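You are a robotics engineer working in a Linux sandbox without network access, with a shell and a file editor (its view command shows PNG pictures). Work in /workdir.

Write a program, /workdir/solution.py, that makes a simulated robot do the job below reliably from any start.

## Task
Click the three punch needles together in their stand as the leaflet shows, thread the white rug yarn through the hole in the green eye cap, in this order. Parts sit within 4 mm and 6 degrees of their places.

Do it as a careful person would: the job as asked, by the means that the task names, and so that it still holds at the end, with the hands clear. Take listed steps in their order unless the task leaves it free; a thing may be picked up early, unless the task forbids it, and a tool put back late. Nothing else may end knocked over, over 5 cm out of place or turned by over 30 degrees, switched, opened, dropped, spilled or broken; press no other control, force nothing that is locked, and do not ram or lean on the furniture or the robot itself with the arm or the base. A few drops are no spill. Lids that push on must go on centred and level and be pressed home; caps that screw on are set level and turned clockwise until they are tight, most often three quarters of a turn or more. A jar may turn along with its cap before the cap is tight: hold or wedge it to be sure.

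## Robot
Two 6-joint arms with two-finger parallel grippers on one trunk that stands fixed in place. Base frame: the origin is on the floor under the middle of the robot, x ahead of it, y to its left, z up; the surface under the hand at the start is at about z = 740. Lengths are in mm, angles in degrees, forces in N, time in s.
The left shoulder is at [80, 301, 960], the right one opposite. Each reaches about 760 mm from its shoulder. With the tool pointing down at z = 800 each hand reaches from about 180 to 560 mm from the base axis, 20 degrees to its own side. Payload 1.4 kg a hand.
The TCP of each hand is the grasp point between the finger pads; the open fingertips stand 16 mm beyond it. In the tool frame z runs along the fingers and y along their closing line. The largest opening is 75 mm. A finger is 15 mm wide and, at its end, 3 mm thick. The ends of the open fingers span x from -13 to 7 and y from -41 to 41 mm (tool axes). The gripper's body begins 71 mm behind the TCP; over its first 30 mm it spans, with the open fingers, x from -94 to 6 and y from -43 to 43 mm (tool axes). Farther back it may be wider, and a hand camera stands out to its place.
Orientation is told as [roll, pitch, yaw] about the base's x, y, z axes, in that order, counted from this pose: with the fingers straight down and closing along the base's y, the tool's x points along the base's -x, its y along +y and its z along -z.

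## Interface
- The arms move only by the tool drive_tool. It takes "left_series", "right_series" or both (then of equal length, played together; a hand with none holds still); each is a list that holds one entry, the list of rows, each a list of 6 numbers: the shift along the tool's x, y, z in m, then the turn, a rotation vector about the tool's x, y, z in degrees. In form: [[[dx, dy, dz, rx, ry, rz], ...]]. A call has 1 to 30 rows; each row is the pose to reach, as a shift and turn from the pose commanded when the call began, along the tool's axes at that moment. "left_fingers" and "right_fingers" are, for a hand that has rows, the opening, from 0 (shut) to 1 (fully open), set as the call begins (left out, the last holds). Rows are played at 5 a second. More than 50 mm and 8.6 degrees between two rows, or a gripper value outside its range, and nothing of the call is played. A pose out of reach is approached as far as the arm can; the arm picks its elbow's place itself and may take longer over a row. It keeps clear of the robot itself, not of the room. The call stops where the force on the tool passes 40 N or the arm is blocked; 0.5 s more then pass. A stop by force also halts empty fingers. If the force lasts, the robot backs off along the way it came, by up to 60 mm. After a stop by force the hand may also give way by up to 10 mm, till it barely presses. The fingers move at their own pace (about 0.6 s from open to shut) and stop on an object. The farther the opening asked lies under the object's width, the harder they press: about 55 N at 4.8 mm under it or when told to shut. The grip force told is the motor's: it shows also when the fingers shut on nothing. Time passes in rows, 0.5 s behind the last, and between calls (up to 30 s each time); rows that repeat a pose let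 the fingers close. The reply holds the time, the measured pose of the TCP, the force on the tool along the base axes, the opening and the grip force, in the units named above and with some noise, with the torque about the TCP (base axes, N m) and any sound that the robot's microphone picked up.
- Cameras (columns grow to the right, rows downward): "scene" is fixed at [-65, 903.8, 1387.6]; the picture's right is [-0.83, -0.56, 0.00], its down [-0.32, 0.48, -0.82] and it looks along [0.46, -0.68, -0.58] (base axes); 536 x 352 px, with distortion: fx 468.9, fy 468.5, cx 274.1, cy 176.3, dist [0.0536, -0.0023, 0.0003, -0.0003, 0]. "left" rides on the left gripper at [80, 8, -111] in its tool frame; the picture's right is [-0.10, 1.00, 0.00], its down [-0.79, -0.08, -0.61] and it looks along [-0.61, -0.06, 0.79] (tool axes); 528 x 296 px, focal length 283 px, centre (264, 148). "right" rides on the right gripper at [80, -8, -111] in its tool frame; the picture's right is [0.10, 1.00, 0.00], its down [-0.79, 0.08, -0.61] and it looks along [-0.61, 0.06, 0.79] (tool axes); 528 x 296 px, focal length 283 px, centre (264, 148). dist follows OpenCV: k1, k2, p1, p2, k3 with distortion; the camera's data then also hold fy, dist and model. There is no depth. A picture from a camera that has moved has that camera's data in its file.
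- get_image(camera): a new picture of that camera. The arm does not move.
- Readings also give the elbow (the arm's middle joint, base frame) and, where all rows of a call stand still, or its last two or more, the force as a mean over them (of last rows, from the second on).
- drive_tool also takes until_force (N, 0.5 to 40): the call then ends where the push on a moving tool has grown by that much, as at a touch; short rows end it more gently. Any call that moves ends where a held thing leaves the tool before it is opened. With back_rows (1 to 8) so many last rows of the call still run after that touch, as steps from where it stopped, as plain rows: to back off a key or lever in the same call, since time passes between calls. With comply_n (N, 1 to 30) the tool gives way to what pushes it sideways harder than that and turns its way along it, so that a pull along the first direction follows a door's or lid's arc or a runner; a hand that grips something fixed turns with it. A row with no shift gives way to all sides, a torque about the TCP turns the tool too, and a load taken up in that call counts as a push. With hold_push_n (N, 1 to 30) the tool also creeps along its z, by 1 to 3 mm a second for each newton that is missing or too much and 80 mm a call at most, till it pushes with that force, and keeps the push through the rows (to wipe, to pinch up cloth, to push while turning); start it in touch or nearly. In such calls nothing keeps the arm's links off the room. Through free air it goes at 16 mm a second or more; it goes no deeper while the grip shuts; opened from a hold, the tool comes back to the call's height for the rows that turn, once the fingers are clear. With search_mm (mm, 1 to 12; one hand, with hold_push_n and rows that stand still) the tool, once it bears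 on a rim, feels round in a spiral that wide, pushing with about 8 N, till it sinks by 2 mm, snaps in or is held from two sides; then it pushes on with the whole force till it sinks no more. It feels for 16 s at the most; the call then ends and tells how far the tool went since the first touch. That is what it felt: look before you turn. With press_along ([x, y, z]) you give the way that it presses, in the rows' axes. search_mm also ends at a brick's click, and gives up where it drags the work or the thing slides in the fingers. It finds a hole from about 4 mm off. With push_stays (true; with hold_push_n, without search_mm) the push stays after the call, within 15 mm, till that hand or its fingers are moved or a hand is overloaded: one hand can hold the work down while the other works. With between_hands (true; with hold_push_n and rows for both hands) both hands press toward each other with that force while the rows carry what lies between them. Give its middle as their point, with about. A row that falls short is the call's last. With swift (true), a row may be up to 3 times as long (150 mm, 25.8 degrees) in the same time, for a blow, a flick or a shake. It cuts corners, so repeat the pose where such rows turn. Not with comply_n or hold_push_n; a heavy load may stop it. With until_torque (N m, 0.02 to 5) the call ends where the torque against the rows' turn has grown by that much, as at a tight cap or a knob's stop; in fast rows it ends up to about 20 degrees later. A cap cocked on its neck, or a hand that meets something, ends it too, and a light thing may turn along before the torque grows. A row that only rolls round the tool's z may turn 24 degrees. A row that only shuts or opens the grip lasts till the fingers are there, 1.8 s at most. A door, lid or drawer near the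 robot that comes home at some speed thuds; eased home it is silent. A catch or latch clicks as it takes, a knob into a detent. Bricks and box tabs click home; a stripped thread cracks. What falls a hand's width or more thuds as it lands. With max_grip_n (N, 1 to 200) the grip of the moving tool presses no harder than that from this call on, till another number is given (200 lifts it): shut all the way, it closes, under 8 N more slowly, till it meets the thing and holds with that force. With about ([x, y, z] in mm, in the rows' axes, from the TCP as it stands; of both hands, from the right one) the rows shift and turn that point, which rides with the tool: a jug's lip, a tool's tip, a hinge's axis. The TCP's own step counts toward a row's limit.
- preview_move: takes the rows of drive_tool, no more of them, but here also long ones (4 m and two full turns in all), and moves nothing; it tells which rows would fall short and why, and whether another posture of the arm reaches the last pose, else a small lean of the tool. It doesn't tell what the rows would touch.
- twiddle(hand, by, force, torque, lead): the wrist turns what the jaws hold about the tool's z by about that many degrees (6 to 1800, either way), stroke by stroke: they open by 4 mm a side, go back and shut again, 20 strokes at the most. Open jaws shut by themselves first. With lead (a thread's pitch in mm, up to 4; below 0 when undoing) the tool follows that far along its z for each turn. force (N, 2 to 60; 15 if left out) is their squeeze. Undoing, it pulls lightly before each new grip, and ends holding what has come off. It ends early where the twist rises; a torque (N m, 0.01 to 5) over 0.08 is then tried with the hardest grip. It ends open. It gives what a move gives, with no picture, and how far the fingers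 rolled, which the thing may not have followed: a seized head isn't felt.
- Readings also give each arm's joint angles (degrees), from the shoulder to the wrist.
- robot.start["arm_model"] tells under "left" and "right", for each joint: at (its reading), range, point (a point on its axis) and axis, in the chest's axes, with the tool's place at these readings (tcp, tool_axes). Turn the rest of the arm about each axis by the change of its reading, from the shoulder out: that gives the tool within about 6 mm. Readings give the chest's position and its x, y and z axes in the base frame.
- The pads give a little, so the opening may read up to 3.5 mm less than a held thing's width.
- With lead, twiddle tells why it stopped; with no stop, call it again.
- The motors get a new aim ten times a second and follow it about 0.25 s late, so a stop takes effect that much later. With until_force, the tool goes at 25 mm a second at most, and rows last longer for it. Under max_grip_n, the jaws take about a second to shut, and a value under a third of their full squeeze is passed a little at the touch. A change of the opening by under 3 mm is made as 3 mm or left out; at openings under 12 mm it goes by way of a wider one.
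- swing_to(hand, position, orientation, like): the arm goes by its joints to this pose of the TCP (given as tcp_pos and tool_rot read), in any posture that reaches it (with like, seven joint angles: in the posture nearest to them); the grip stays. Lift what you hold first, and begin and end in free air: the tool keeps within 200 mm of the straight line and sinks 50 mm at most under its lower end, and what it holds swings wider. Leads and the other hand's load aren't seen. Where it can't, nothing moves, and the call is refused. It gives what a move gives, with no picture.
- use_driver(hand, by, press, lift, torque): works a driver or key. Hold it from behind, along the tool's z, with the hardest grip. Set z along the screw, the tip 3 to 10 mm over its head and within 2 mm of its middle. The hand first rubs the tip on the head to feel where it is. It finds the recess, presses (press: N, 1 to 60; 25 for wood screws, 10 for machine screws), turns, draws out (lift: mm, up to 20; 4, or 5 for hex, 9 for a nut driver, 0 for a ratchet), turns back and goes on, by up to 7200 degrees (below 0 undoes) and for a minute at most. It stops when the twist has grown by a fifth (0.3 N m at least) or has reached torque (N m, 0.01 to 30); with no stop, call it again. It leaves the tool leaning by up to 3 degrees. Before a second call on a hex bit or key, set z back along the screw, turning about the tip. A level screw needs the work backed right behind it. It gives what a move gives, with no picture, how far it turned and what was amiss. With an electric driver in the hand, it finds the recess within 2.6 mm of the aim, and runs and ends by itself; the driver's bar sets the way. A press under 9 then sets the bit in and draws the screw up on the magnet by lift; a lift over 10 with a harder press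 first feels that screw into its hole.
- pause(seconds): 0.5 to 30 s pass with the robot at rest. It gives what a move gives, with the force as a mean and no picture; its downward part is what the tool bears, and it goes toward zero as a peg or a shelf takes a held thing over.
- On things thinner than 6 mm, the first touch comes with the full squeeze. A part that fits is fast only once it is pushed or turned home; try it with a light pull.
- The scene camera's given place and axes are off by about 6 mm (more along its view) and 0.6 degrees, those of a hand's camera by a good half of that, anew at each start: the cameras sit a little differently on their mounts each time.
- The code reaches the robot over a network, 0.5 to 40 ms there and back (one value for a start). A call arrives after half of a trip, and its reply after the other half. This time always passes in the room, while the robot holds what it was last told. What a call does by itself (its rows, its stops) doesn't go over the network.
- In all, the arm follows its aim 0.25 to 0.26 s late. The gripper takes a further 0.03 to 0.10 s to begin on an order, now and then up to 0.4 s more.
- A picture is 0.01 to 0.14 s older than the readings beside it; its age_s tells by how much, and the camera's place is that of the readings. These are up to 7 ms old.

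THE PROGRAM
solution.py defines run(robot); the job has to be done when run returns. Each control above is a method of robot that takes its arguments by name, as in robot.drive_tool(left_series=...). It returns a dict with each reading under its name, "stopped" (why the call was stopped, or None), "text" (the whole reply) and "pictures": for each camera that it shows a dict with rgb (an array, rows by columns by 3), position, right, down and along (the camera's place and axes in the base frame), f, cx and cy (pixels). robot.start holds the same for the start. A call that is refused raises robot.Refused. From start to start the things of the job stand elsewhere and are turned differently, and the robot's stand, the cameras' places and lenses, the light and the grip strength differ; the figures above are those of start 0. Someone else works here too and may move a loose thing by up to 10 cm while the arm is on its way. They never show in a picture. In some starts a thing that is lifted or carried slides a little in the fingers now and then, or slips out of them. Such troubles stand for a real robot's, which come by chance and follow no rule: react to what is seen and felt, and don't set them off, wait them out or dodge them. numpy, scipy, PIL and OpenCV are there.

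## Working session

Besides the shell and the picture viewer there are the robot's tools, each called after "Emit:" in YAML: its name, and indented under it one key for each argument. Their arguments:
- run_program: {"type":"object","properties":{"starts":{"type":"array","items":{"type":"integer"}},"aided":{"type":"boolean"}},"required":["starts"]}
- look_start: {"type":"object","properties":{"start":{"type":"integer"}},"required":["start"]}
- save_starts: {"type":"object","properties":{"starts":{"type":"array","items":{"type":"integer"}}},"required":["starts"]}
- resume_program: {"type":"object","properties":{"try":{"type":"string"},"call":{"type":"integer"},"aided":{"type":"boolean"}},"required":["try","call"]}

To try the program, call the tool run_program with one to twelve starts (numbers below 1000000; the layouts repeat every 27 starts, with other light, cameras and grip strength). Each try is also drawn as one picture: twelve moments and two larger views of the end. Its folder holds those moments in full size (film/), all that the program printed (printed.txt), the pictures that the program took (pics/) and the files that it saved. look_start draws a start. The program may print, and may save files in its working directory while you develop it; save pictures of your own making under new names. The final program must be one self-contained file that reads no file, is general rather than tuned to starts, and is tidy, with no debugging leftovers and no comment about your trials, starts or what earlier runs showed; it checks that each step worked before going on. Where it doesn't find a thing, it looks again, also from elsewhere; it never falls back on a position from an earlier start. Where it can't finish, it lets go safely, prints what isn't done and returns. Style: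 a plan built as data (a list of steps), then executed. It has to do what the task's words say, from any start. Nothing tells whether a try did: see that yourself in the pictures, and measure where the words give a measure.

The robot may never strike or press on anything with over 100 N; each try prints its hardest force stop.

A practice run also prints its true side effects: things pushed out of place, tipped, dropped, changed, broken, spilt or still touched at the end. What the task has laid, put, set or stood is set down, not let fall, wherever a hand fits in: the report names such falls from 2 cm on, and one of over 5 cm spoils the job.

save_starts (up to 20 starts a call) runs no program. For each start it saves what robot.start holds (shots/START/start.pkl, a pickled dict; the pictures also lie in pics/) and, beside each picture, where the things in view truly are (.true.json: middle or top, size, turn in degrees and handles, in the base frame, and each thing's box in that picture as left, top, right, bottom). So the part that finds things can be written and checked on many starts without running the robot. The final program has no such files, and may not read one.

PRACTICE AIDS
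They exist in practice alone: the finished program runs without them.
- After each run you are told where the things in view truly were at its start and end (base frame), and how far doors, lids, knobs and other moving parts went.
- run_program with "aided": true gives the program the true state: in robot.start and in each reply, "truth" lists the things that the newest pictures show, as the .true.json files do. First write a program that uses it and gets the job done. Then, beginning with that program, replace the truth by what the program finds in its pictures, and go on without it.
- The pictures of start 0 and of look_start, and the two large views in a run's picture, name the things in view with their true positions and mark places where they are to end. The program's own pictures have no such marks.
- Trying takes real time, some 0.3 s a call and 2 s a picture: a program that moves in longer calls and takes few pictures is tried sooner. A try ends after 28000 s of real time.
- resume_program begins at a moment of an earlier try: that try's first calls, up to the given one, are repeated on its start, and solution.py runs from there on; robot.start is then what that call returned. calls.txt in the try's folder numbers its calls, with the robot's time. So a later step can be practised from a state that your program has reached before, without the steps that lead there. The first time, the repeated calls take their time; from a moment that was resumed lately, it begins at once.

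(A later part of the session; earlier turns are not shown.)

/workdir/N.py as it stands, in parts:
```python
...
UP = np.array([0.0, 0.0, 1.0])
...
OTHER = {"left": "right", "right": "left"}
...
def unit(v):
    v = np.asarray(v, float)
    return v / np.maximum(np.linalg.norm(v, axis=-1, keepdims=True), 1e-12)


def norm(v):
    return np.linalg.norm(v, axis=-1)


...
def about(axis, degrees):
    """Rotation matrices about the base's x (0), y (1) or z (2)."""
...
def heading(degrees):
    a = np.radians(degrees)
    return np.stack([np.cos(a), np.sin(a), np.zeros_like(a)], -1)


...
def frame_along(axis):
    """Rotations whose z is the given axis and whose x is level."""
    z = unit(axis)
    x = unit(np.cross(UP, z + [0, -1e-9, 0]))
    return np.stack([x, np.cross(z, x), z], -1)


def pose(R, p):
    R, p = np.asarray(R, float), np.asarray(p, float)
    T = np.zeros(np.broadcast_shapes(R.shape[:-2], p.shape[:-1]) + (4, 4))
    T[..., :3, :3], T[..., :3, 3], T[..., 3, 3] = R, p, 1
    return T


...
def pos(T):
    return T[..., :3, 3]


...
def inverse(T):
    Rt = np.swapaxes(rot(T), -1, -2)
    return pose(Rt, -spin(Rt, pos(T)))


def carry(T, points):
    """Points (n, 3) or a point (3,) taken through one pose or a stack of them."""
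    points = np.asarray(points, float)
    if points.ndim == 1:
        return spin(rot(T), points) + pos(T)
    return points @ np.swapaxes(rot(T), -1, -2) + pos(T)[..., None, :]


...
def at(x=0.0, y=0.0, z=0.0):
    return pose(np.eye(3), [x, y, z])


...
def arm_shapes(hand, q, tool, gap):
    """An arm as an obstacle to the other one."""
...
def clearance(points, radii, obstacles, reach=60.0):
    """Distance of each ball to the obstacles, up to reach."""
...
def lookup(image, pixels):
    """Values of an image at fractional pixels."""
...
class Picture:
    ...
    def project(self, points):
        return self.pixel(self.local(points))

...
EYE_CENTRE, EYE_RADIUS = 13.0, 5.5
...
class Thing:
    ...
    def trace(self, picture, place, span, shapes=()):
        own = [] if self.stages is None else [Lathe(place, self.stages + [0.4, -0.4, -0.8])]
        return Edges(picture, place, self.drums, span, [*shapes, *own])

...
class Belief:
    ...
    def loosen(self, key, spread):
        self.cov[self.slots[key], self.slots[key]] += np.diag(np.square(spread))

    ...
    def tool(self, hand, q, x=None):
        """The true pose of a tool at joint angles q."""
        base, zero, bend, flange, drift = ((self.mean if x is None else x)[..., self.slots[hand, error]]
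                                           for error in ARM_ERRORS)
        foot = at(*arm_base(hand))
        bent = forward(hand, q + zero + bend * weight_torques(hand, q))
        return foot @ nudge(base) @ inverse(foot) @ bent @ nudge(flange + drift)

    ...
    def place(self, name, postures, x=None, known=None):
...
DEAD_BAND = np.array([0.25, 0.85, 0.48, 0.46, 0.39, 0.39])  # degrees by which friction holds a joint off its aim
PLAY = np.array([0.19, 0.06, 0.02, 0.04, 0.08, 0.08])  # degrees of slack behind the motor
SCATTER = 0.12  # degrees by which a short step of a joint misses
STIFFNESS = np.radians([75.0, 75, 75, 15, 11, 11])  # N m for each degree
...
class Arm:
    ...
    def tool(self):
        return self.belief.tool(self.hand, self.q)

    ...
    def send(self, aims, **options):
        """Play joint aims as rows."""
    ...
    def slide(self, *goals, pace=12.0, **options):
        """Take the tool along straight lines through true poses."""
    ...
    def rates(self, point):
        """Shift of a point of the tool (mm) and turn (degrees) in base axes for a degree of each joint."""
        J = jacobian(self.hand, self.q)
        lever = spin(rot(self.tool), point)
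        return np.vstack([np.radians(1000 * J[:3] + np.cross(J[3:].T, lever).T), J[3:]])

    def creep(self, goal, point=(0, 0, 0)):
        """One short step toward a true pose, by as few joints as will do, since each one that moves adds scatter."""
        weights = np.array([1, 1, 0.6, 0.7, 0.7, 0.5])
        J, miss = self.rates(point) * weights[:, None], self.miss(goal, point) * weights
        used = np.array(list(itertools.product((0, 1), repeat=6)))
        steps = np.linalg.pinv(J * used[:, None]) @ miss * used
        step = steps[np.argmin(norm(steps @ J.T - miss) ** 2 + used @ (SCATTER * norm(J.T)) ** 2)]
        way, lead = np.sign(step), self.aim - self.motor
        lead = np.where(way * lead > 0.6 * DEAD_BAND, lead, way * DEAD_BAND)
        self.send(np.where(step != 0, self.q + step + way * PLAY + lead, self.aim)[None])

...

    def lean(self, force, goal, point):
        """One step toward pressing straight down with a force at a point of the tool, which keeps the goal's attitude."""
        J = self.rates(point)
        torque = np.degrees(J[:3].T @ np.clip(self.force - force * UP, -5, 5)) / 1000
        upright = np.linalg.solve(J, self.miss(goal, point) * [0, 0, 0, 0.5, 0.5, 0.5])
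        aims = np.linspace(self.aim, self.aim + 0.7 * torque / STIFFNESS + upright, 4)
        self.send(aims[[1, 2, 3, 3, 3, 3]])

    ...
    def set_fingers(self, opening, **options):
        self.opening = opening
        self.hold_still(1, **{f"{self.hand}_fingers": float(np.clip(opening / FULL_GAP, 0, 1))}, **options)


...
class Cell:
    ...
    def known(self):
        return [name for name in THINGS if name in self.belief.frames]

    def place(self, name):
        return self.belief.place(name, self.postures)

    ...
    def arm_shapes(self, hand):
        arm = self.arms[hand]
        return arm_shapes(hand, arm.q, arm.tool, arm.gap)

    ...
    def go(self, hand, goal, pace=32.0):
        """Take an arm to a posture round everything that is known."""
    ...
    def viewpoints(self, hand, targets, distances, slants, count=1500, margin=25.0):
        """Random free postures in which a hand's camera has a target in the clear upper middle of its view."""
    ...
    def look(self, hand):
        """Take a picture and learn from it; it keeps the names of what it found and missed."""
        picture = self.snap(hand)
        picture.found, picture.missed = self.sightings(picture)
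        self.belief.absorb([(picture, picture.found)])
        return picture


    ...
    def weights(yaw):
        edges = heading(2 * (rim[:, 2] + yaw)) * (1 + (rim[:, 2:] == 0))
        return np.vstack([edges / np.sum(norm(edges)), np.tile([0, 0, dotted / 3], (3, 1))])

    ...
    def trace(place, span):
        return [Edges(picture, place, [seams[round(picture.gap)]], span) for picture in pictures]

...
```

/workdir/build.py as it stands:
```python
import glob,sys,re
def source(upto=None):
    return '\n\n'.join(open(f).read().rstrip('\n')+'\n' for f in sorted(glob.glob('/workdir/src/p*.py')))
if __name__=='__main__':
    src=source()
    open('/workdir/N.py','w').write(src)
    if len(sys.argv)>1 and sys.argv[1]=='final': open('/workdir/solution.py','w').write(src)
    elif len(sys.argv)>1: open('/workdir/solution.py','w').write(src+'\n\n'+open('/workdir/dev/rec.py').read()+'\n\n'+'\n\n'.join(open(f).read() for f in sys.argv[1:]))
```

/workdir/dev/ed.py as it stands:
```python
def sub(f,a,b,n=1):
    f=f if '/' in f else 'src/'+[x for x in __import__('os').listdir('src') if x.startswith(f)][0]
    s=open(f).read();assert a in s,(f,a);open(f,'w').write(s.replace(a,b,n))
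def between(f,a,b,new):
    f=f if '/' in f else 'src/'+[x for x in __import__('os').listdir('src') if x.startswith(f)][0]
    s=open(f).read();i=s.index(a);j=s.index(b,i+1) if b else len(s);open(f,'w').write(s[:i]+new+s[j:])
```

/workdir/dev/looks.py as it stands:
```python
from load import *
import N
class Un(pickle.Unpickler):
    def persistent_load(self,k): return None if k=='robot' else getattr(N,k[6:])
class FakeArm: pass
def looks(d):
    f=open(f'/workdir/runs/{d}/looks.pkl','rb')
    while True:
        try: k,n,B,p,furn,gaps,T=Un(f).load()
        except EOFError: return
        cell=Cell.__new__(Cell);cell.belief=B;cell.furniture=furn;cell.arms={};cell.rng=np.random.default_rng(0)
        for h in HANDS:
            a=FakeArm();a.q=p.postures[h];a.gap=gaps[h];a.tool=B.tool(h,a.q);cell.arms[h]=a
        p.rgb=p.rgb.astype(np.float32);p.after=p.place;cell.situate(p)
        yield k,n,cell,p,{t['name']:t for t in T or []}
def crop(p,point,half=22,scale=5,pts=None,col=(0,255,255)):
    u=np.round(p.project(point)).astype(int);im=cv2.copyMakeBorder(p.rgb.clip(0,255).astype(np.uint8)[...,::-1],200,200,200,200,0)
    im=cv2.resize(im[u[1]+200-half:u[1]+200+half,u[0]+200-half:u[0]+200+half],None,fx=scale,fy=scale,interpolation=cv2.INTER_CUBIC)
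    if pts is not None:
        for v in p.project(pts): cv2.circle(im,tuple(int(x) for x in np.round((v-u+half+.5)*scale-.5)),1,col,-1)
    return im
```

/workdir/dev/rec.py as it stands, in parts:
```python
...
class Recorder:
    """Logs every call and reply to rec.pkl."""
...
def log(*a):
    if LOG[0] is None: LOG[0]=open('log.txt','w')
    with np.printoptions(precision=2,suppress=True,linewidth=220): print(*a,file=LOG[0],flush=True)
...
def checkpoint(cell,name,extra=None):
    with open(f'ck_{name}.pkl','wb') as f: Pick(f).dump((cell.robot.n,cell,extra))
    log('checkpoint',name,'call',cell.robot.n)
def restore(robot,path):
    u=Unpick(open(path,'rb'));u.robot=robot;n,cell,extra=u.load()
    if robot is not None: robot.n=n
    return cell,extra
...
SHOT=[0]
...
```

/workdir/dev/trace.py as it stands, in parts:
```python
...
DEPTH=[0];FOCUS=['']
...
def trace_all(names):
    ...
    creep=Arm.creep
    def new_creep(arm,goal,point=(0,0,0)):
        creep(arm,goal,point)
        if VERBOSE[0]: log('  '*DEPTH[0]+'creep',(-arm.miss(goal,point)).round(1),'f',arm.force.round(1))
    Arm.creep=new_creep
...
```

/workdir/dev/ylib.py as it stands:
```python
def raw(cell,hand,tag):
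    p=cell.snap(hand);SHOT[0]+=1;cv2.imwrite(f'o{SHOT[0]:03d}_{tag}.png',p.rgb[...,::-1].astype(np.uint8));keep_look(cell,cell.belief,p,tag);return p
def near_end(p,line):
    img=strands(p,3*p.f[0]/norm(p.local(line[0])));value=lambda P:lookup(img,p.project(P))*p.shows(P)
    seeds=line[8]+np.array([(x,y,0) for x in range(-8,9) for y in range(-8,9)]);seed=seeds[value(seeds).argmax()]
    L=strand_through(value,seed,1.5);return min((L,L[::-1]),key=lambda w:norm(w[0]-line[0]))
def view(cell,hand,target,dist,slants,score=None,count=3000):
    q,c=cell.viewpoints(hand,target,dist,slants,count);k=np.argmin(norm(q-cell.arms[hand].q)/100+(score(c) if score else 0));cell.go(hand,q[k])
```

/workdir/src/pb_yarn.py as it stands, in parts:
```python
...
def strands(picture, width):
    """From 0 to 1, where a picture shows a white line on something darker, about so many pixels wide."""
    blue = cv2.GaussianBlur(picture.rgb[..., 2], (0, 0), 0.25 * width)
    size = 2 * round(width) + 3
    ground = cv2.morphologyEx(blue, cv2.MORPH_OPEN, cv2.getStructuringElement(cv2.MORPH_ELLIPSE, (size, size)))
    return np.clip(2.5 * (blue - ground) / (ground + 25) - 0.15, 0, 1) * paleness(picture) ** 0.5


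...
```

View /workdir/v/m.png

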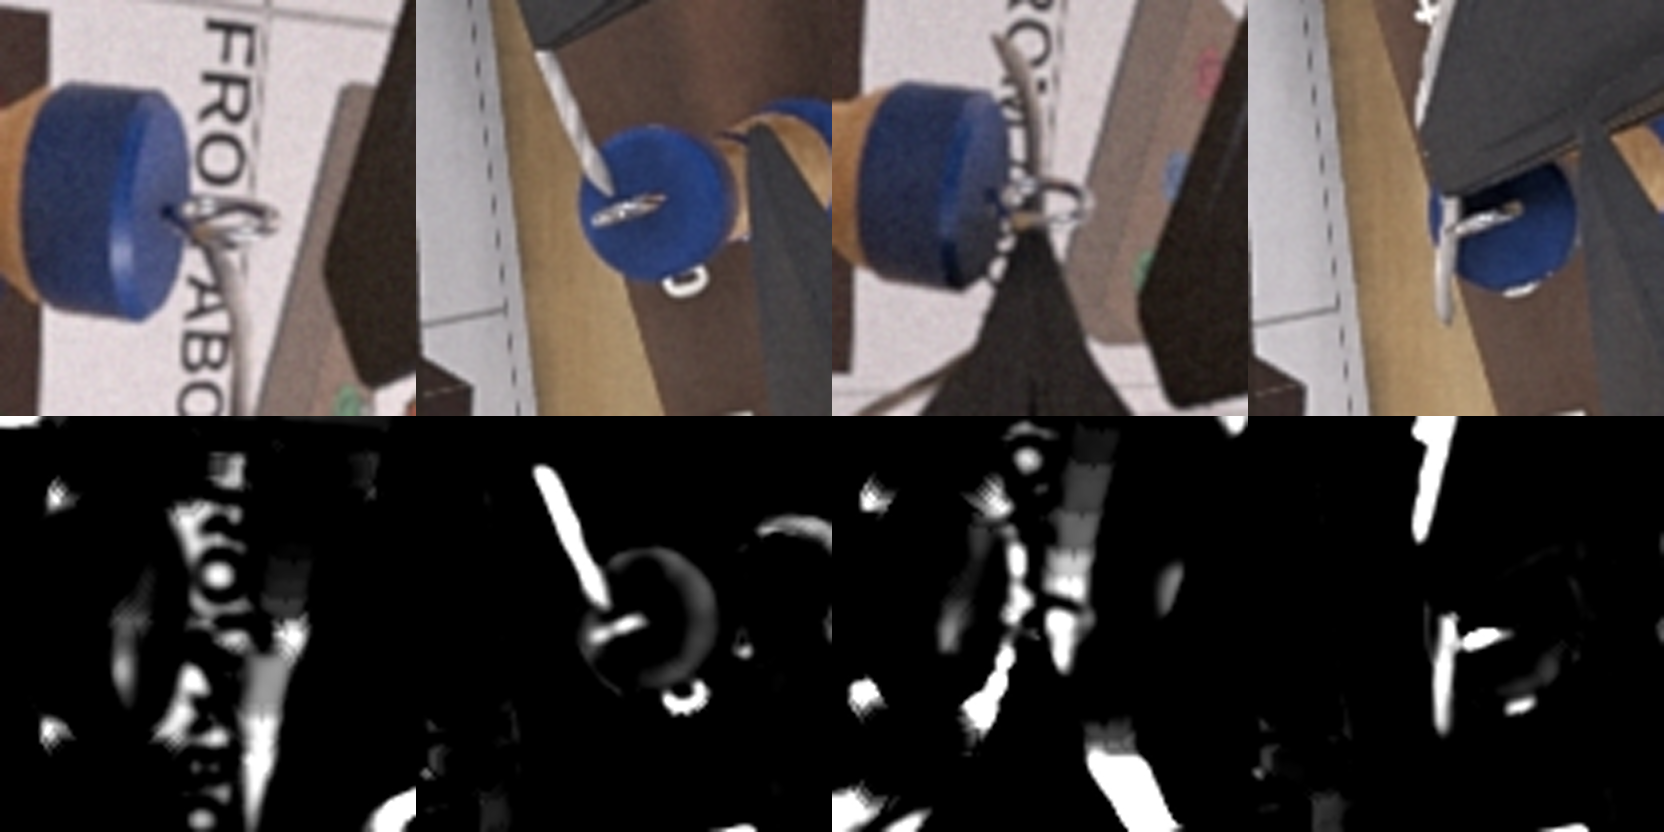

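```bash
cd /workdir && export OMP_NUM_THREADS=1 OPENBLAS_NUM_THREADS=1 && python3 - <<'E'
import sys;sys.path.insert(0,'dev')
from ed import *
sub('p6','SCATTER = 0.12  # degrees by which a short step of a joint misses','SCATTER = np.array([0.12, 0.2, 0.15, 0.18, 0.12, 0.12])  # degrees by which a short step of a joint misses\nSTRICT, LAX = np.array([1, 1, 0.6, 0.7, 0.7, 0.5]), np.array([1, 1, 1, 0.1, 0.1, 0.1])  # weights on shift and turn')
between('p6','    def creep(','    def lean(','''    def creep(self, goal, point=(0, 0, 0), weights=STRICT, rows=1):
        """One short step toward a true pose, by as few joints as will do, since each one that moves adds scatter."""
        J, miss = self.rates(point) * weights[:, None], self.miss(goal, point) * weights
        used = np.array(list(itertools.product((0, 1), repeat=6)))
        steps = np.linalg.pinv(J * used[:, None]) @ miss * used
        step = steps[np.argmin(norm(steps @ J.T - miss) ** 2 + used @ (SCATTER * norm(J.T)) ** 2)]
        way, lead = np.sign(step), self.aim - self.motor
        lead = np.where(way * lead > 0.6 * DEAD_BAND, lead, way * DEAD_BAND)
        taut = np.where(step != 0, self.q + way * PLAY + lead, self.aim)
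        self.send(np.linspace(taut + step, taut, rows)[::-1])

    def settle(self, goal, point=(0, 0, 0), within=0.6, tries=6, weights=STRICT):
        """Creep on until a point of the tool is where a true pose has it."""
        for _ in range(tries):
            if norm(self.miss(goal, point) * weights * [1, 1, 1, 0.6, 0.6, 0.6]) < within:
                break
            self.creep(goal, point, weights)

''')
sub('dev/trace.py','''    def new_creep(arm,goal,point=(0,0,0)):
        creep(arm,goal,point)
        if VERBOSE[0]: log('  '*DEPTH[0]+'creep',(-arm.miss(goal,point)).round(1),'f',arm.force.round(1))''','''    def new_creep(arm,goal,point=(0,0,0),*a,**k):
        q=arm.q;creep(arm,goal,point,*a,**k)
        if VERBOSE[0]: log('  '*DEPTH[0]+'creep',(-arm.miss(goal,point)).round(1),'f',arm.force.round(1),'dq',(arm.q-q).round(1))''')
open('src/pb_yarn.py','a').write('''

def trace_end(pictures, root, reach=14.0):
    """The yarn in space, a point for each millimetre along the x of root, from near its origin to the tip."""
    across = np.arange(-reach, reach + 0.1, 0.5)
    local = np.stack(np.meshgrid(np.arange(55.0), across, across, indexing="ij"), -1)
    value = 1
    for picture in pictures:
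        width = 3 * picture.f[0] / norm(picture.local(pos(root)))
        image = cv2.GaussianBlur(strands(picture, width), (0, 0), 0.25 * width)
        value = value * lookup(image, picture.project(carry(root, local))) ** (1 / len(pictures))
    bends = -0.03 * np.sum(np.square(np.mgrid[-3:4, -3:4]), 0)
    totals = [-0.15 * np.sum(local[0] ** 2, -1)]
    for layer in value[1:]:
        totals.append(ndimage.grey_dilation(totals[-1], structure=bends, mode="constant", cval=-99) + layer - 0.35)
    cells = [np.unravel_index(np.argmax(totals), value.shape)]
    while cells[0][0] > 0:
        x, y, z = cells[0]
        dy, dz = np.unravel_index(np.argmax(np.pad(totals[x - 1], 3, constant_values=-99)[y:y + 7, z:z + 7] + bends), (7, 7))
        cells.insert(0, (x - 1, y + dy - 3, z + dz - 3))
    line = local[tuple(np.transpose(cells))]
    line[:, 1:] = ndimage.gaussian_filter1d(line[:, 1:], 1.0, axis=0, mode="nearest")
    return carry(root, line)


def watch(cell, hand, target, way):
    """Two pictures of a spot, square to a direction and to each other, with nothing pale behind it."""
    q, cameras = cell.viewpoints(hand, target, (130, 230), (0, 62), 30000, 15.0)
    sights = unit(target - pos(cameras))
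    spots = target + np.array([[-12], [0], [12]]) * way
    pale = cell.furniture.get("leaflet", []) + cell.furniture.get("skein", [])
    rays = spots[:, None, None] + sights[:, None] * np.arange(-130.0, 330, 8)[:, None]
    score = np.clip(clearance(rays, 0, pale, 20).min((0, 2)) / 15, 0.05, 1)
    score *= np.clip(clearance(rays[:, :, :15], 0, cell.arm_shapes(OTHER[hand]), 20)[1].min(-1) / 6, 0.02, 1)
    score *= (1 - (sights @ way) ** 2) ** 2 * 130 / norm(target - pos(cameras))
    best = np.argsort(-score)[:400]
    apart = np.minimum(np.abs(np.cross(sights[best, None], sights[best]) @ way), 0.85)
    pairs = apart**2 * score[best, None] * score[best] / (1 + norm(q[best, None] - q[best]) / 300)
    pairs /= 1 + norm(q[best, None] - cell.arms[hand].q) / 600
    pictures = []
    for k in best[list(np.unravel_index(pairs.argmax(), pairs.shape))]:
        cell.go(hand, q[k])
        pictures.append(cell.look(hand))
    return pictures
''')
E
cat > dev/exp6.py <<'E'
def show_line(cell,pics,line,tag):
    ims=[]
    for p in pics:
        u=np.round(p.project(line[len(line)//2])).astype(int);h=50;s=4
        im=cv2.copyMakeBorder(p.rgb.clip(0,255).astype(np.uint8)[...,::-1],300,300,300,300,0)
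        im=cv2.resize(im[u[1]+300-h:u[1]+300+h,u[0]+300-h:u[0]+300+h],None,fx=s,fy=s,interpolation=cv2.INTER_CUBIC)
        ring=np.vstack([carry(cell.place(n),EYE_CENTRE*UP+EYE_RADIUS*heading(np.arange(0,360,30.))[:,[2,0,1]]) for n in cell.known() if n.endswith('cap')])
        for P,c in ((line,(0,0,255)),(ring,(0,255,255))):
            for v in p.project(P): cv2.circle(im,tuple(int(x) for x in np.round(np.clip((v-u+h+.5)*s-.5,-999,999))),1,c,-1)
        ims.append(im)
    SHOT[0]+=1;cv2.imwrite(f'y{SHOT[0]:03d}_{tag}.png',np.vstack(ims))
def run(robot):
    robot=Recorder(robot);cell,(d,sp)=restore(robot,'/workdir/runs/024_start0/ck_held.pkl');trace_all([]);VERBOSE[0]=True;FOCUS[0]='blue cap'
    try:
        log(list(cell.furniture));arm=cell.arms['right'];N='blue cap'
        cell.belief.loosen(N,(.5,.5,.3,.3,.3,0))
        eye=lambda:carry(cell.place(N),[0,0,EYE_CENTRE]);way=d*cell.place(N)[:3,0]
        R=np.column_stack([way,np.cross(-UP,way),-UP])@about(0,sp)@about(2,12)
        T=lambda e,g=0:pose(R,eye()-g*way-R@e)
        tip=np.array([29.5,-5.2,14]);cell.look('right');arm.slide(T(tip,14));cell.look('right')
        for attempt in range(3):
            pics=watch(cell,'left',carry(arm.tool,[22,0,14]),way);line=trace_end(pics,arm.tool@at(7,0,14));show_line(cell,pics,line,'before')
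            E=carry(inverse(arm.tool),line);log('held',E[[0,len(E)//2,-1]],len(E));tip=E[-1]
            for _ in range(2): arm.settle(T(tip,4.5),tip,.6,6,LAX);cell.look('right')
            log('miss',arm.miss(T(tip,4.5),tip));p=cell.look('left');show_line(cell,[p],carry(arm.tool,E),'mouth')
            for k in (-4,-10,-16,3): arm.creep(T(E[k]),E[k],LAX,5)
            pics=watch(cell,'left',eye(),way);line=trace_end(pics,arm.tool@at(7,0,14));show_line(cell,pics,line,'after')
            L=carry(inverse(cell.place(N)@at(z=EYE_CENTRE)),line);k=np.abs(L[:,0]).argmin();log('cross',L[k],'tip',L[-1])
            if norm(L[k])<4.2 and d*L[-1,0]>12: break
            arm.slide(T(tip,14));cell.look('right')
        checkpoint(cell,'in',(d,sp))
        arm.set_fingers(8);raw(cell,'left','let');arm.slide(arm.tool@at(-4,0,-30),pace=4);raw(cell,'left','back');robot.pause(seconds=30);raw(cell,'left','wait');robot.pause(seconds=30)
        pics=watch(cell,'left',eye(),way);line=trace_end(pics,pose(frame_along(way)[:,[2,0,1]],eye()),20);show_line(cell,pics,line,'free');checkpoint(cell,'let',(d,sp))
    except Exception: log(traceback.format_exc());print(traceback.format_exc()[-300:])
E
python3 build.py dev/trace.py dev/ylib.py dev/exp6.py
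```

```text
(no output)
```

Emit:
resume_program:
  try: "024_start0"
  call: 217
  aided: true

```text
start 0: the program ran to its end; ended at 425 s after 41 calls; force stops 0; side effects: none; picture: runs/027_start0/film.png
truly, at the start (base frame, mm): needle stand middle [514.0, 172.0, 763.0], turned 98.0 degrees; red needle point middle [482.0, 600.0, 748.0], turned 48.0 degrees; blue needle point middle [371.0, 197.0, 748.0], turned 162.0 degrees; green needle point middle [413.0, 464.0, 748.0], turned -56.0 degrees; red needle handle middle [436.0, 133.0, 753.0], turned -32.0 degrees; red eye cap middle [311.0, 30.0, 753.0], turned -177.0 degrees; blue needle handle middle [297.0, 190.0, 753.0], turned -122.0 degrees; blue eye cap middle [423.0, 223.0, 753.0], turned -4.0 degrees; green needle handle middle [354.0, 250.0, 753.0], turned 129.0 degrees; green eye cap middle [253.0, 440.0, 753.0], turned 20.0 degrees; white rug yarn middle [523.0, -133.0, 743.0]; point block middle [481.0, 405.0, 760.0], turned -90.0 degrees; handle rest middle [431.0, -50.0, 750.0], turned -90.0 degrees; needle leaflet middle [709.0, 259.0, 873.0], turned -94.0 degrees; rug wool skein middle [610.0, -134.0, 775.0], turned -60.0 degrees
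truly, at the end (base frame, mm): needle stand middle [514.0, 172.0, 763.0], turned 98.0 degrees; red needle point middle [482.0, 600.0, 748.0], turned 48.0 degrees; blue needle point middle [506.0, 171.0, 782.0], turned 133.0 degrees; green needle point middle [413.0, 464.0, 748.0], turned -56.0 degrees; red needle handle middle [436.0, 133.0, 753.0], turned -32.0 degrees; red eye cap middle [311.0, 30.0, 753.0], turned -177.0 degrees; blue needle handle middle [506.0, 171.0, 845.0], turned -134.0 degrees; blue eye cap middle [506.0, 171.0, 896.0], turned -80.0 degrees; green needle handle middle [354.0, 250.0, 753.0], turned 129.0 degrees; green eye cap middle [253.0, 440.0, 753.0], turned 20.0 degrees; white rug yarn middle [538.0, 13.0, 772.0]; needle leaflet middle [709.0, 259.0, 873.0], turned -94.0 degrees; point block middle [481.0, 405.0, 760.0], turned -90.0 degrees; handle rest middle [431.0, -50.0, 750.0], turned -90.0 degrees; rug wool skein middle [610.0, -134.0, 775.0], turned -60.0 degrees
```

```bash
cd /workdir && cat runs/027_start0/log.txt; python3 - <<'E'
import cv2,glob,numpy as np
I=[cv2.imread(f) for f in sorted(glob.glob('runs/027_start0/y*.png'))]
I=[np.vstack([i,np.zeros((800-len(i),400,3),np.uint8)]) for i in I];cv2.imwrite('v/m.png',np.hstack(I))
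E
```

```text
['leaflet', 'skein', 'point block', 'handle rest']
look 1 r found 3 missed [] blue cap: 15/26 moved 0.8 err [ 0.8 -0.2  1. ] tilt 0/0 yaw -80 z 896
look 2 r found 3 missed [] blue cap: 19/30 moved 0.4 err [ 0.9 -0.3  0.6] tilt 1/0 yaw -80 z 896
look 3 l found 4 missed ['blue handle'] blue cap: 30/33 moved 1.1 err [-0.1 -0.   0.9] tilt 1/0 yaw -80 z 896
look 4 l found 3 missed ['blue handle'] blue cap: 40/40 moved 0.4 err [ 0.2 -0.   0.7] tilt 1/0 yaw -80 z 896
held [[ 7.   -0.18 14.65]
 [19.   -2.   15.  ]
 [30.   -3.5  15.  ]] 24
creep [-0.8 -0.5 -0.7  1.9  1.5  2.9] f [-1.1 -1.2 -1.7] dq [ 0.   0.   0.4 -0.7 -3.7  1.2]
creep [-1.1  0.3 -0.2  2.3  1.3  3.1] f [0.2 0.9 1. ] dq [ 0.   0.1  0.1 -0.6 -0.2  0. ]
creep [-0.5 -0.6  0.1  2.4  1.3  2.8] f [1.  1.1 0.5] dq [ 0.   0.   0.  -0.   0.3  0.2]
creep [-0.6 -0.6 -0.   2.5  1.4  2.8] f [ 0.1 -0.1  1. ] dq [0.  0.  0.  0.1 0.  0.1]
creep [-0.6 -0.6 -0.   2.5  1.4  2.8] f [ 0.  -0.5  1.2] dq [0. 0. 0. 0. 0. 0.]
creep [-0.6 -0.6 -0.   2.5  1.4  2.8] f [ 0.3 -0.3  0.8] dq [0. 0. 0. 0. 0. 0.]
look 6 r found 2 missed ['blue cap'] blue cap: - moved 0.1 err [0.2 0.  0.6] tilt 1/0 yaw -80 z 896
creep [-0.5  0.3  0.6  2.9  1.2  2.8] f [0.6 1.8 1.4] dq [ 0.  -0.   0.5 -1.1  0.  -0. ]
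creep [ 0.4 -1.4 -1.4  1.9  1.3  2.4] f [-0.5 -0.2 -1. ] dq [ 0.  -0.  -0.1  0.6  0.6 -0.5]
creep [-1.   0.5 -0.7  2.5  1.4  3. ] f [-1.1  1.2  0.8] dq [ 0.   0.   0.1 -0.2 -0.7  0.4]
creep [-0.6  0.5  0.3  2.8  1.2  2.9] f [-0.7  0.1  2. ] dq [ 0.   0.1 -0.  -0.4  0.1  0. ]
creep [ 0.1 -1.6 -2.6  1.8  1.3  2.4] f [ 1.8  2.  -1.3] dq [ 0.   0.   0.   0.6  0.6 -0.4]
creep [-2.1  2.7  0.7  3.1  1.3  3.6] f [0.5 0.6 1.7] dq [ 0.   0.   0.  -0.8 -1.4  0.4]
look 7 r found 2 missed ['blue cap'] blue cap: - moved 0.1 err [0.2 0.  0.5] tilt 1/0 yaw -80 z 896
miss [ 1.34 -3.28 -0.08 -2.97 -1.58 -3.56]
look 8 l found 3 missed ['blue handle'] blue cap: 39/40 moved 0.0 err [0.2 0.1 0.5] tilt 1/0 yaw -80 z 896
creep [-0.4 -0.8 -2.4 -1.7  0.3  4.9] f [-3.1 -4.9  0. ] dq [ 0.  -0.1 -0.9  0.6  0.  -5.2]
creep [-0.1  0.8  0.6 -4.4 -0.8  7.2] f [-2.1 -1.8 -0.7] dq [ 0.  -0.  -1.1  0.1 -1.3 -4. ]
creep [ 0.3 -1.   0.5  0.3  2.1  7.2] f [-1.2 -2.1  0.8] dq [ 0.   0.  -0.7  2.5 -1.7  6.1]
creep [-0.3  0.4 -0.8 -4.4  0.9  9.8] f [-1.3 -0.8  0.8] dq [ 0.   0.  -1.   0.6 -1.2 -5.5]
look 10 l found 3 missed ['red handle', 'blue handle'] blue cap: 22/34 moved 0.1 err [0.3 0.1 0.5] tilt 1/0 yaw -80 z 896
look 11 l found 3 missed ['blue handle', 'blue cap'] blue cap: - moved 0.0 err [0.3 0.1 0.5] tilt 1/0 yaw -80 z 896
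cross [ 0.21 -0.14  1.14] tip [19.26  2.85  0.04]
checkpoint in call 247
fingers r 8 -> 8.2 f [-0.6 -1.4 -0. ]
look 16 l found 4 missed ['blue handle'] blue cap: 36/40 moved 0.2 err [0.1 0.  0.5] tilt 1/0 yaw -80 z 896
look 17 l found 3 missed ['blue handle', 'red cap'] blue cap: 36/40 moved 0.2 err [0.2 0.1 0.4] tilt 1/0 yaw -80 z 896
checkpoint let call 258
```

View /workdir/v/m.png

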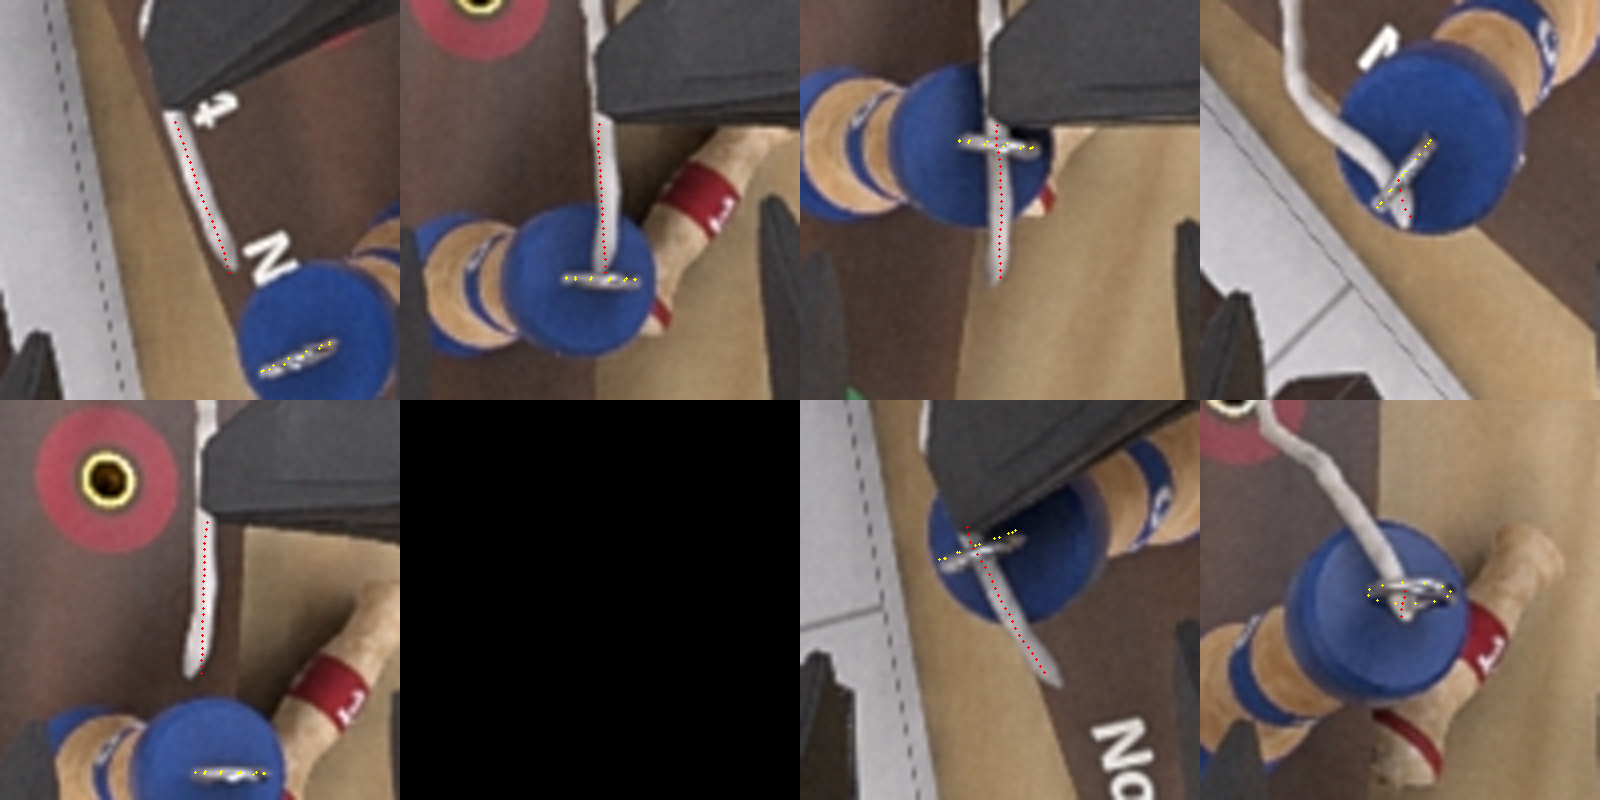

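```bash
cd /workdir/dev && export OMP_NUM_THREADS=1 OPENBLAS_NUM_THREADS=1 && cat > t_z.py <<'E'
from looks import *
ims=[]
for k,n,cell,p,T in looks('027_start0'):
    if n not in('let','back','wait') and k<16: continue
    cap=cell.place('blue cap');eye=carry(cap,[0,0,EYE_CENTRE]);ims.append(crop(p,eye,66,3));print(k,n,p.camera,T.get('white rug yarn'))
cv2.imwrite('../v/m.png',np.vstack([np.hstack(ims[:3]),np.hstack(ims[3:]+[0*ims[0]]*(6-len(ims)))]))
E
python3 t_z.py
```

```text
14 let left {'name': 'white rug yarn', 'centre': [538.0, 12.0, 772.0], 'corners': [[602.0, -63.0, 758.0], [508.0, 176.0, 909.0], [508.0, 176.0, 909.0], [529.0, -96.0, 741.0]], 'top_z': 909.0}
15 back left {'name': 'white rug yarn', 'centre': [538.0, 13.0, 772.0], 'corners': [[602.0, -63.0, 758.0], [508.0, 175.0, 908.0], [508.0, 175.0, 908.0], [529.0, -96.0, 741.0]], 'top_z': 908.0}
16 wait left {'name': 'white rug yarn', 'centre': [538.0, 13.0, 772.0], 'corners': [[602.0, -63.0, 758.0], [508.0, 175.0, 908.0], [508.0, 175.0, 908.0], [529.0, -96.0, 741.0]], 'top_z': 908.0}
16 blue cap left {'name': 'white rug yarn', 'centre': [538.0, 13.0, 772.0], 'corners': [[602.0, -63.0, 758.0], [508.0, 175.0, 908.0], [508.0, 175.0, 908.0], [529.0, -96.0, 741.0]], 'top_z': 908.0}
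17 blue cap left {'name': 'white rug yarn', 'centre': [538.0, 13.0, 772.0], 'corners': [[602.0, -63.0, 758.0], [508.0, 175.0, 908.0], [508.0, 175.0, 908.0], [529.0, -96.0, 741.0]], 'top_z': 908.0}
```

View /workdir/v/m.png

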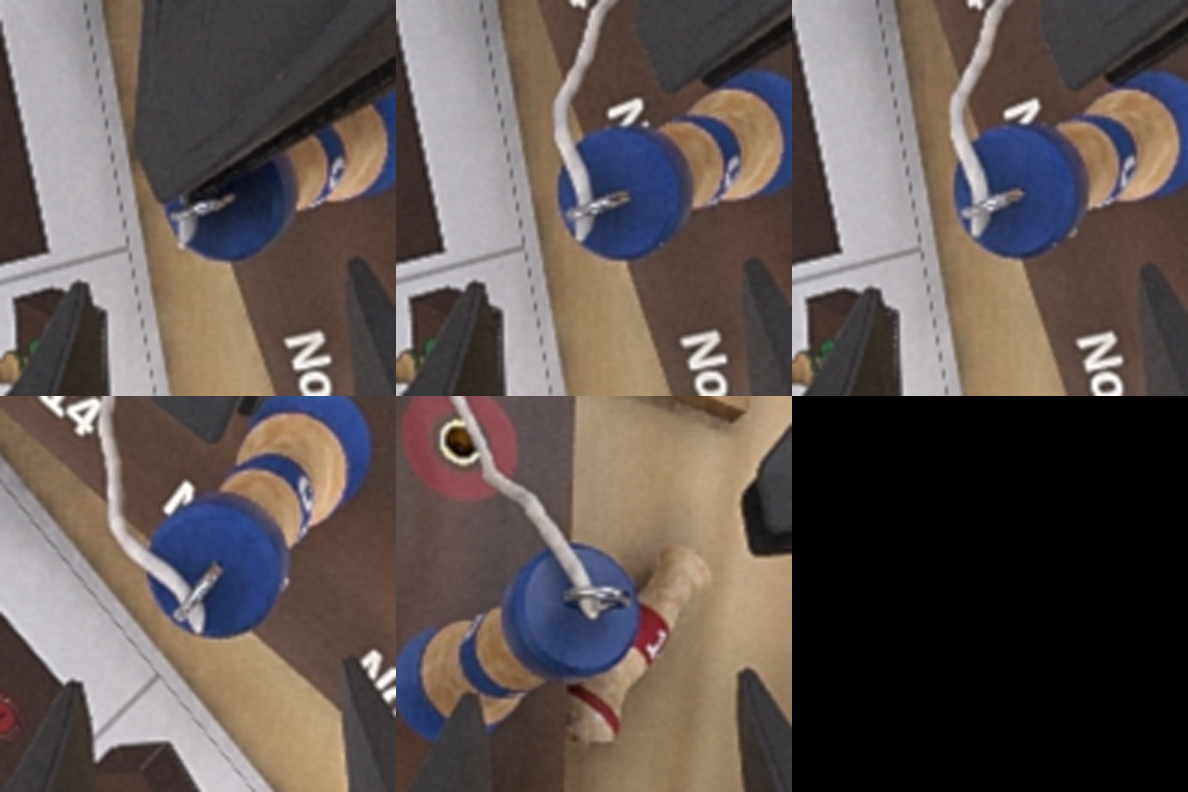

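```bash
cd /workdir
cat dev/fine.py dev/fine2.py dev/fine3.py dev/fine4.py; ls runs | head -80 | tr '\n' ' '
```

```text
def run(robot):
    robot=Recorder(robot);cell=Cell(robot);rng=cell.rng;out={}
    cell.park('right');h='left';a=cell.arms[h]
    for pi,T in enumerate((pose(about(2,30)@TOOL_DOWN,[420,200,880]),pose(about(2,-30)@about(1,-50)@TOOL_DOWN,[500,170,880]))):
        q0=solve_joints(h,T);cell.go(h,q0)
        for mode in ('fast','slow','dither','dither1','descend'):
            E=[];last=q0;B=DEAD_BAND
            for i in range(12):
                q=solve_joints(h,shifted(T,rng.normal(size=3)*1.5));d=np.sign(q-a.motor)
                if mode=='fast': aims=[q+d*B]*3
                if mode=='slow': aims=[a.motor+d*B*.5]+[a.motor+f*(q-a.motor)+d*B*(.7+.3*f) for f in np.linspace(0,1,7)]+[q+d*B]
                if mode=='dither': aims=[q+d*B*s*(-1)**k for k,s in enumerate((1.5,1.35,1.2,1.05,.9,.75,.6)) for _ in range(2)]+[q,q]
                if mode=='dither1': aims=[q+d*B*s*(-1)**k for k,s in enumerate(np.linspace(2.6,.8,12))]+[q,q]
                if mode=='descend':
                    Tq=forward(h,q);hi=solve_joints(h,shifted(Tq,[0,0,12]));d1=np.sign(hi-a.motor);a.send(np.array([hi+d1*B]*3));d=np.sign(q-a.motor)
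                    aims=[a.motor+f*(q-a.motor)+d*B for f in np.linspace(0,1,7)]+[q+d*B]
                a.send(np.array(aims));e=a.motor-q;p=pos(a.told)-pos(forward(h,q));a.hold_still(5);E.append(np.r_[e,p,pos(a.told)-pos(forward(h,q))-p,d])
            E=np.array(E);out[pi,mode]=E
            log(pi,mode,'sd',E[:,:12].std(0),'mean',E[:,:9].mean(0),'over',((E[:,:6]-E[:,:6].mean(0))*E[:,12:]).mean(0))
    pickle.dump(out,open('fine.pkl','wb'))
def run(robot):
    robot=Recorder(robot);cell=Cell(robot);rng=np.random.default_rng(1);arm=cell.arms['left'];out=[]
    def anchor(q):
        T=forward('left',q);rpy=Rotation.from_matrix(rot(T)@TOOL_DOWN).as_euler('xyz',degrees=True)
        r=robot.swing_to(hand='left',position=pos(T).tolist(),orientation=rpy.tolist(),like=np.insert(q,2,0).tolist());b=arm.motor;t=r['time'];arm.read(r)
        log('anchor',t,'step',q-arm.aim,'moved',arm.motor-b,'cmd-meas',q-arm.motor,[l for l in r['text'].split('\n') if not any(l.startswith(p) for p in ('left_','right_','time','chest','left joints','right joints'))]);arm.aim=q.copy()
    try:
      for q0 in ([10,20,90,60,90,0.],[38,30,108,8,140,-110],[3,17,125,-28,46,-25],[0,40,60,50,80,60],[30,30,80,-10,120,40],[-20,20,110,50,100,-60]):
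        q0=np.array(q0,float);a=arm.aim;n=int(np.abs(q0-a).max()/3)+2;P=np.linspace(a,q0,n)[1:]
        for k in range(0,len(P),28): arm.send(P[k:k+28])
        anchor(q0);mid=[]
        for sg in (1,-1,1,-1):
            b=arm.aim;e=q0+sg*2.5;arm.send(np.linspace(b,e,5)[1:]);mid.append(arm.aim-arm.motor);log('   ',sg,arm.aim-arm.motor)
        log('  bias',np.mean(mid,0),'band',(mid[0]-mid[1]+mid[2]-mid[3])/4)
        for k in range(14):
            b=arm.motor;arm.send((arm.aim+0.2)[None]);log('      creep',arm.motor-b,arm.aim-arm.motor)
    except Exception: log(traceback.format_exc())
def run(robot):
    robot=Recorder(robot);cell,_=restore(robot,'/workdir/runs/013_start0/ck_survey.pkl');rng=np.random.default_rng(1);arm=cell.arms['left'];out=[]
    try:
      arm.set_fingers(20)
      for pitch,roll in ((-52,130),(-60,200),(10,200),(-55,250)):
        T=rolled(cell.place('stand')@at(0,8,70),roll)@inverse(hold_for('handle',pitch));q=arm.joints_for(T);log(pitch,roll,q)
        if not joint_room(q)>3: continue
        cell.go('left',q);cell.look('left')
        for k in range(16):
            G=shifted(T,rng.normal(size=3)*1.5);n=robot.n;b=arm.miss(G,(0,0,0));arm.settle(G);m=arm.miss(G,(0,0,0));n=robot.n-n
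            p=cell.snap('left');f,_=cell.sightings(p,['stand'])
            if f:
                s=f['stand'];d=np.linalg.solve(s.root,s.aim);rel=s.relative@nudge(d)
                out.append((pitch,arm.motor.copy(),arm.aim.copy(),arm.slack.copy(),rel,s.root))
                tip=inverse(cell.belief.mounts['left'])[:3,3]
                log(n,'miss',m,'seen-believed',carry(inverse(rel),tip)-carry(inverse(cell.place('stand'))@p.place,tip),np.sign(arm.aim-arm.motor))
      pickle.dump((out,cell.belief.mounts['left'],cell.place('stand')),open('fine.pkl','wb'))
    except Exception: log(traceback.format_exc())
def run(robot):
    robot=Recorder(robot);cell,_=restore(robot,'/workdir/runs/013_start0/ck_survey.pkl');rng=np.random.default_rng(1);arm=cell.arms['left'];out=[]
    Z=(0,0,0)
    def creep(goal,rows,sparse,gain=1,band=1,tail=0):
        weights = np.array([1, 1, 0.6, 0.7, 0.7, 0.5])
        J, miss = arm.rates(Z) * weights[:, None], arm.miss(goal, Z) * weights
        if sparse:
            used = np.array(list(itertools.product((0, 1), repeat=6)))
            steps = np.linalg.pinv(J * used[:, None]) @ miss * used
            step = steps[np.argmin(norm(steps @ J.T - miss) ** 2 + used @ (SCATTER * norm(J.T)) ** 2)]
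        else:
            step=np.linalg.solve(J.T@J+np.eye(6)*.5,J.T@miss);step[np.abs(step)<.04]=0
        way, lead = np.sign(step), arm.aim - arm.motor
        lead = np.where(way * lead > 0.6 * DEAD_BAND, lead, way * DEAD_BAND*band)
        a=np.where(step != 0, arm.q + gain*step + way * PLAY + lead, arm.aim)
        A=np.linspace(arm.aim,a,rows+1)[1:]
        arm.send(np.vstack([A]+[A[-1:]]*tail))
    def dither(goal,first):
        step=arm.joints_for(goal)-arm.q
        c=arm.q+step if first else arm.aim+.7*step
        arm.send(np.array([c+a*DEAD_BAND for a in (1.6,1.6,-1.4,-1.4,1.2,1.2,-1.05,-1.05,.9,.9,-.75,-.75,.5,0)]))
    S={'r1':lambda G,k:creep(G,1,1),'r5':lambda G,k:creep(G,5,1),'r5d':lambda G,k:creep(G,5,0),'r5dg':lambda G,k:creep(G,5,0,.7,.8),'r10g':lambda G,k:creep(G,10,1,.8,.85,2),'dith':lambda G,k:dither(G,k==0)}
    try:
      for pitch,roll in ((-52,130),(10,200)):
        T=rolled(cell.place('stand')@at(0,8,70),roll)@inverse(hold_for('handle',pitch));q=arm.joints_for(T)
        cell.go('left',q)
        for name,f in S.items():
            E=[]
            for k in range(10):
                G=shifted(T,rng.normal(size=3)*1.5);e=[]
                for j in range(4): f(G,j);e.append(arm.miss(G,Z))
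                E.append(e)
            E=np.array(E);log(pitch,name,'lateral rms',np.sqrt((E[...,:2]**2).sum(-1).mean(0)),'z',np.sqrt((E[...,2]**2).mean(0)),'rot',np.sqrt((E[...,3:]**2).sum(-1).mean(0)))
    except Exception: log(traceback.format_exc())
002_start1 004_start0 005_start1 005_start2 006_start2 007_start0 007_start18 007_start22 007_start5 007_start6 007_start9 008_start0 009_start0 009_start1 010_start0 010_start1 011_start0 011_start1 011_start12 011_start16 011_start20 011_start23 011_start3 011_start7 012_start0 013_start0 014_start0 015_start0 016_start0 017_start0 018_start0 019_start0 020_start0 021_start0 022_start0 023_start0 024_start0 025_start0 026_start0 027_start0 
```

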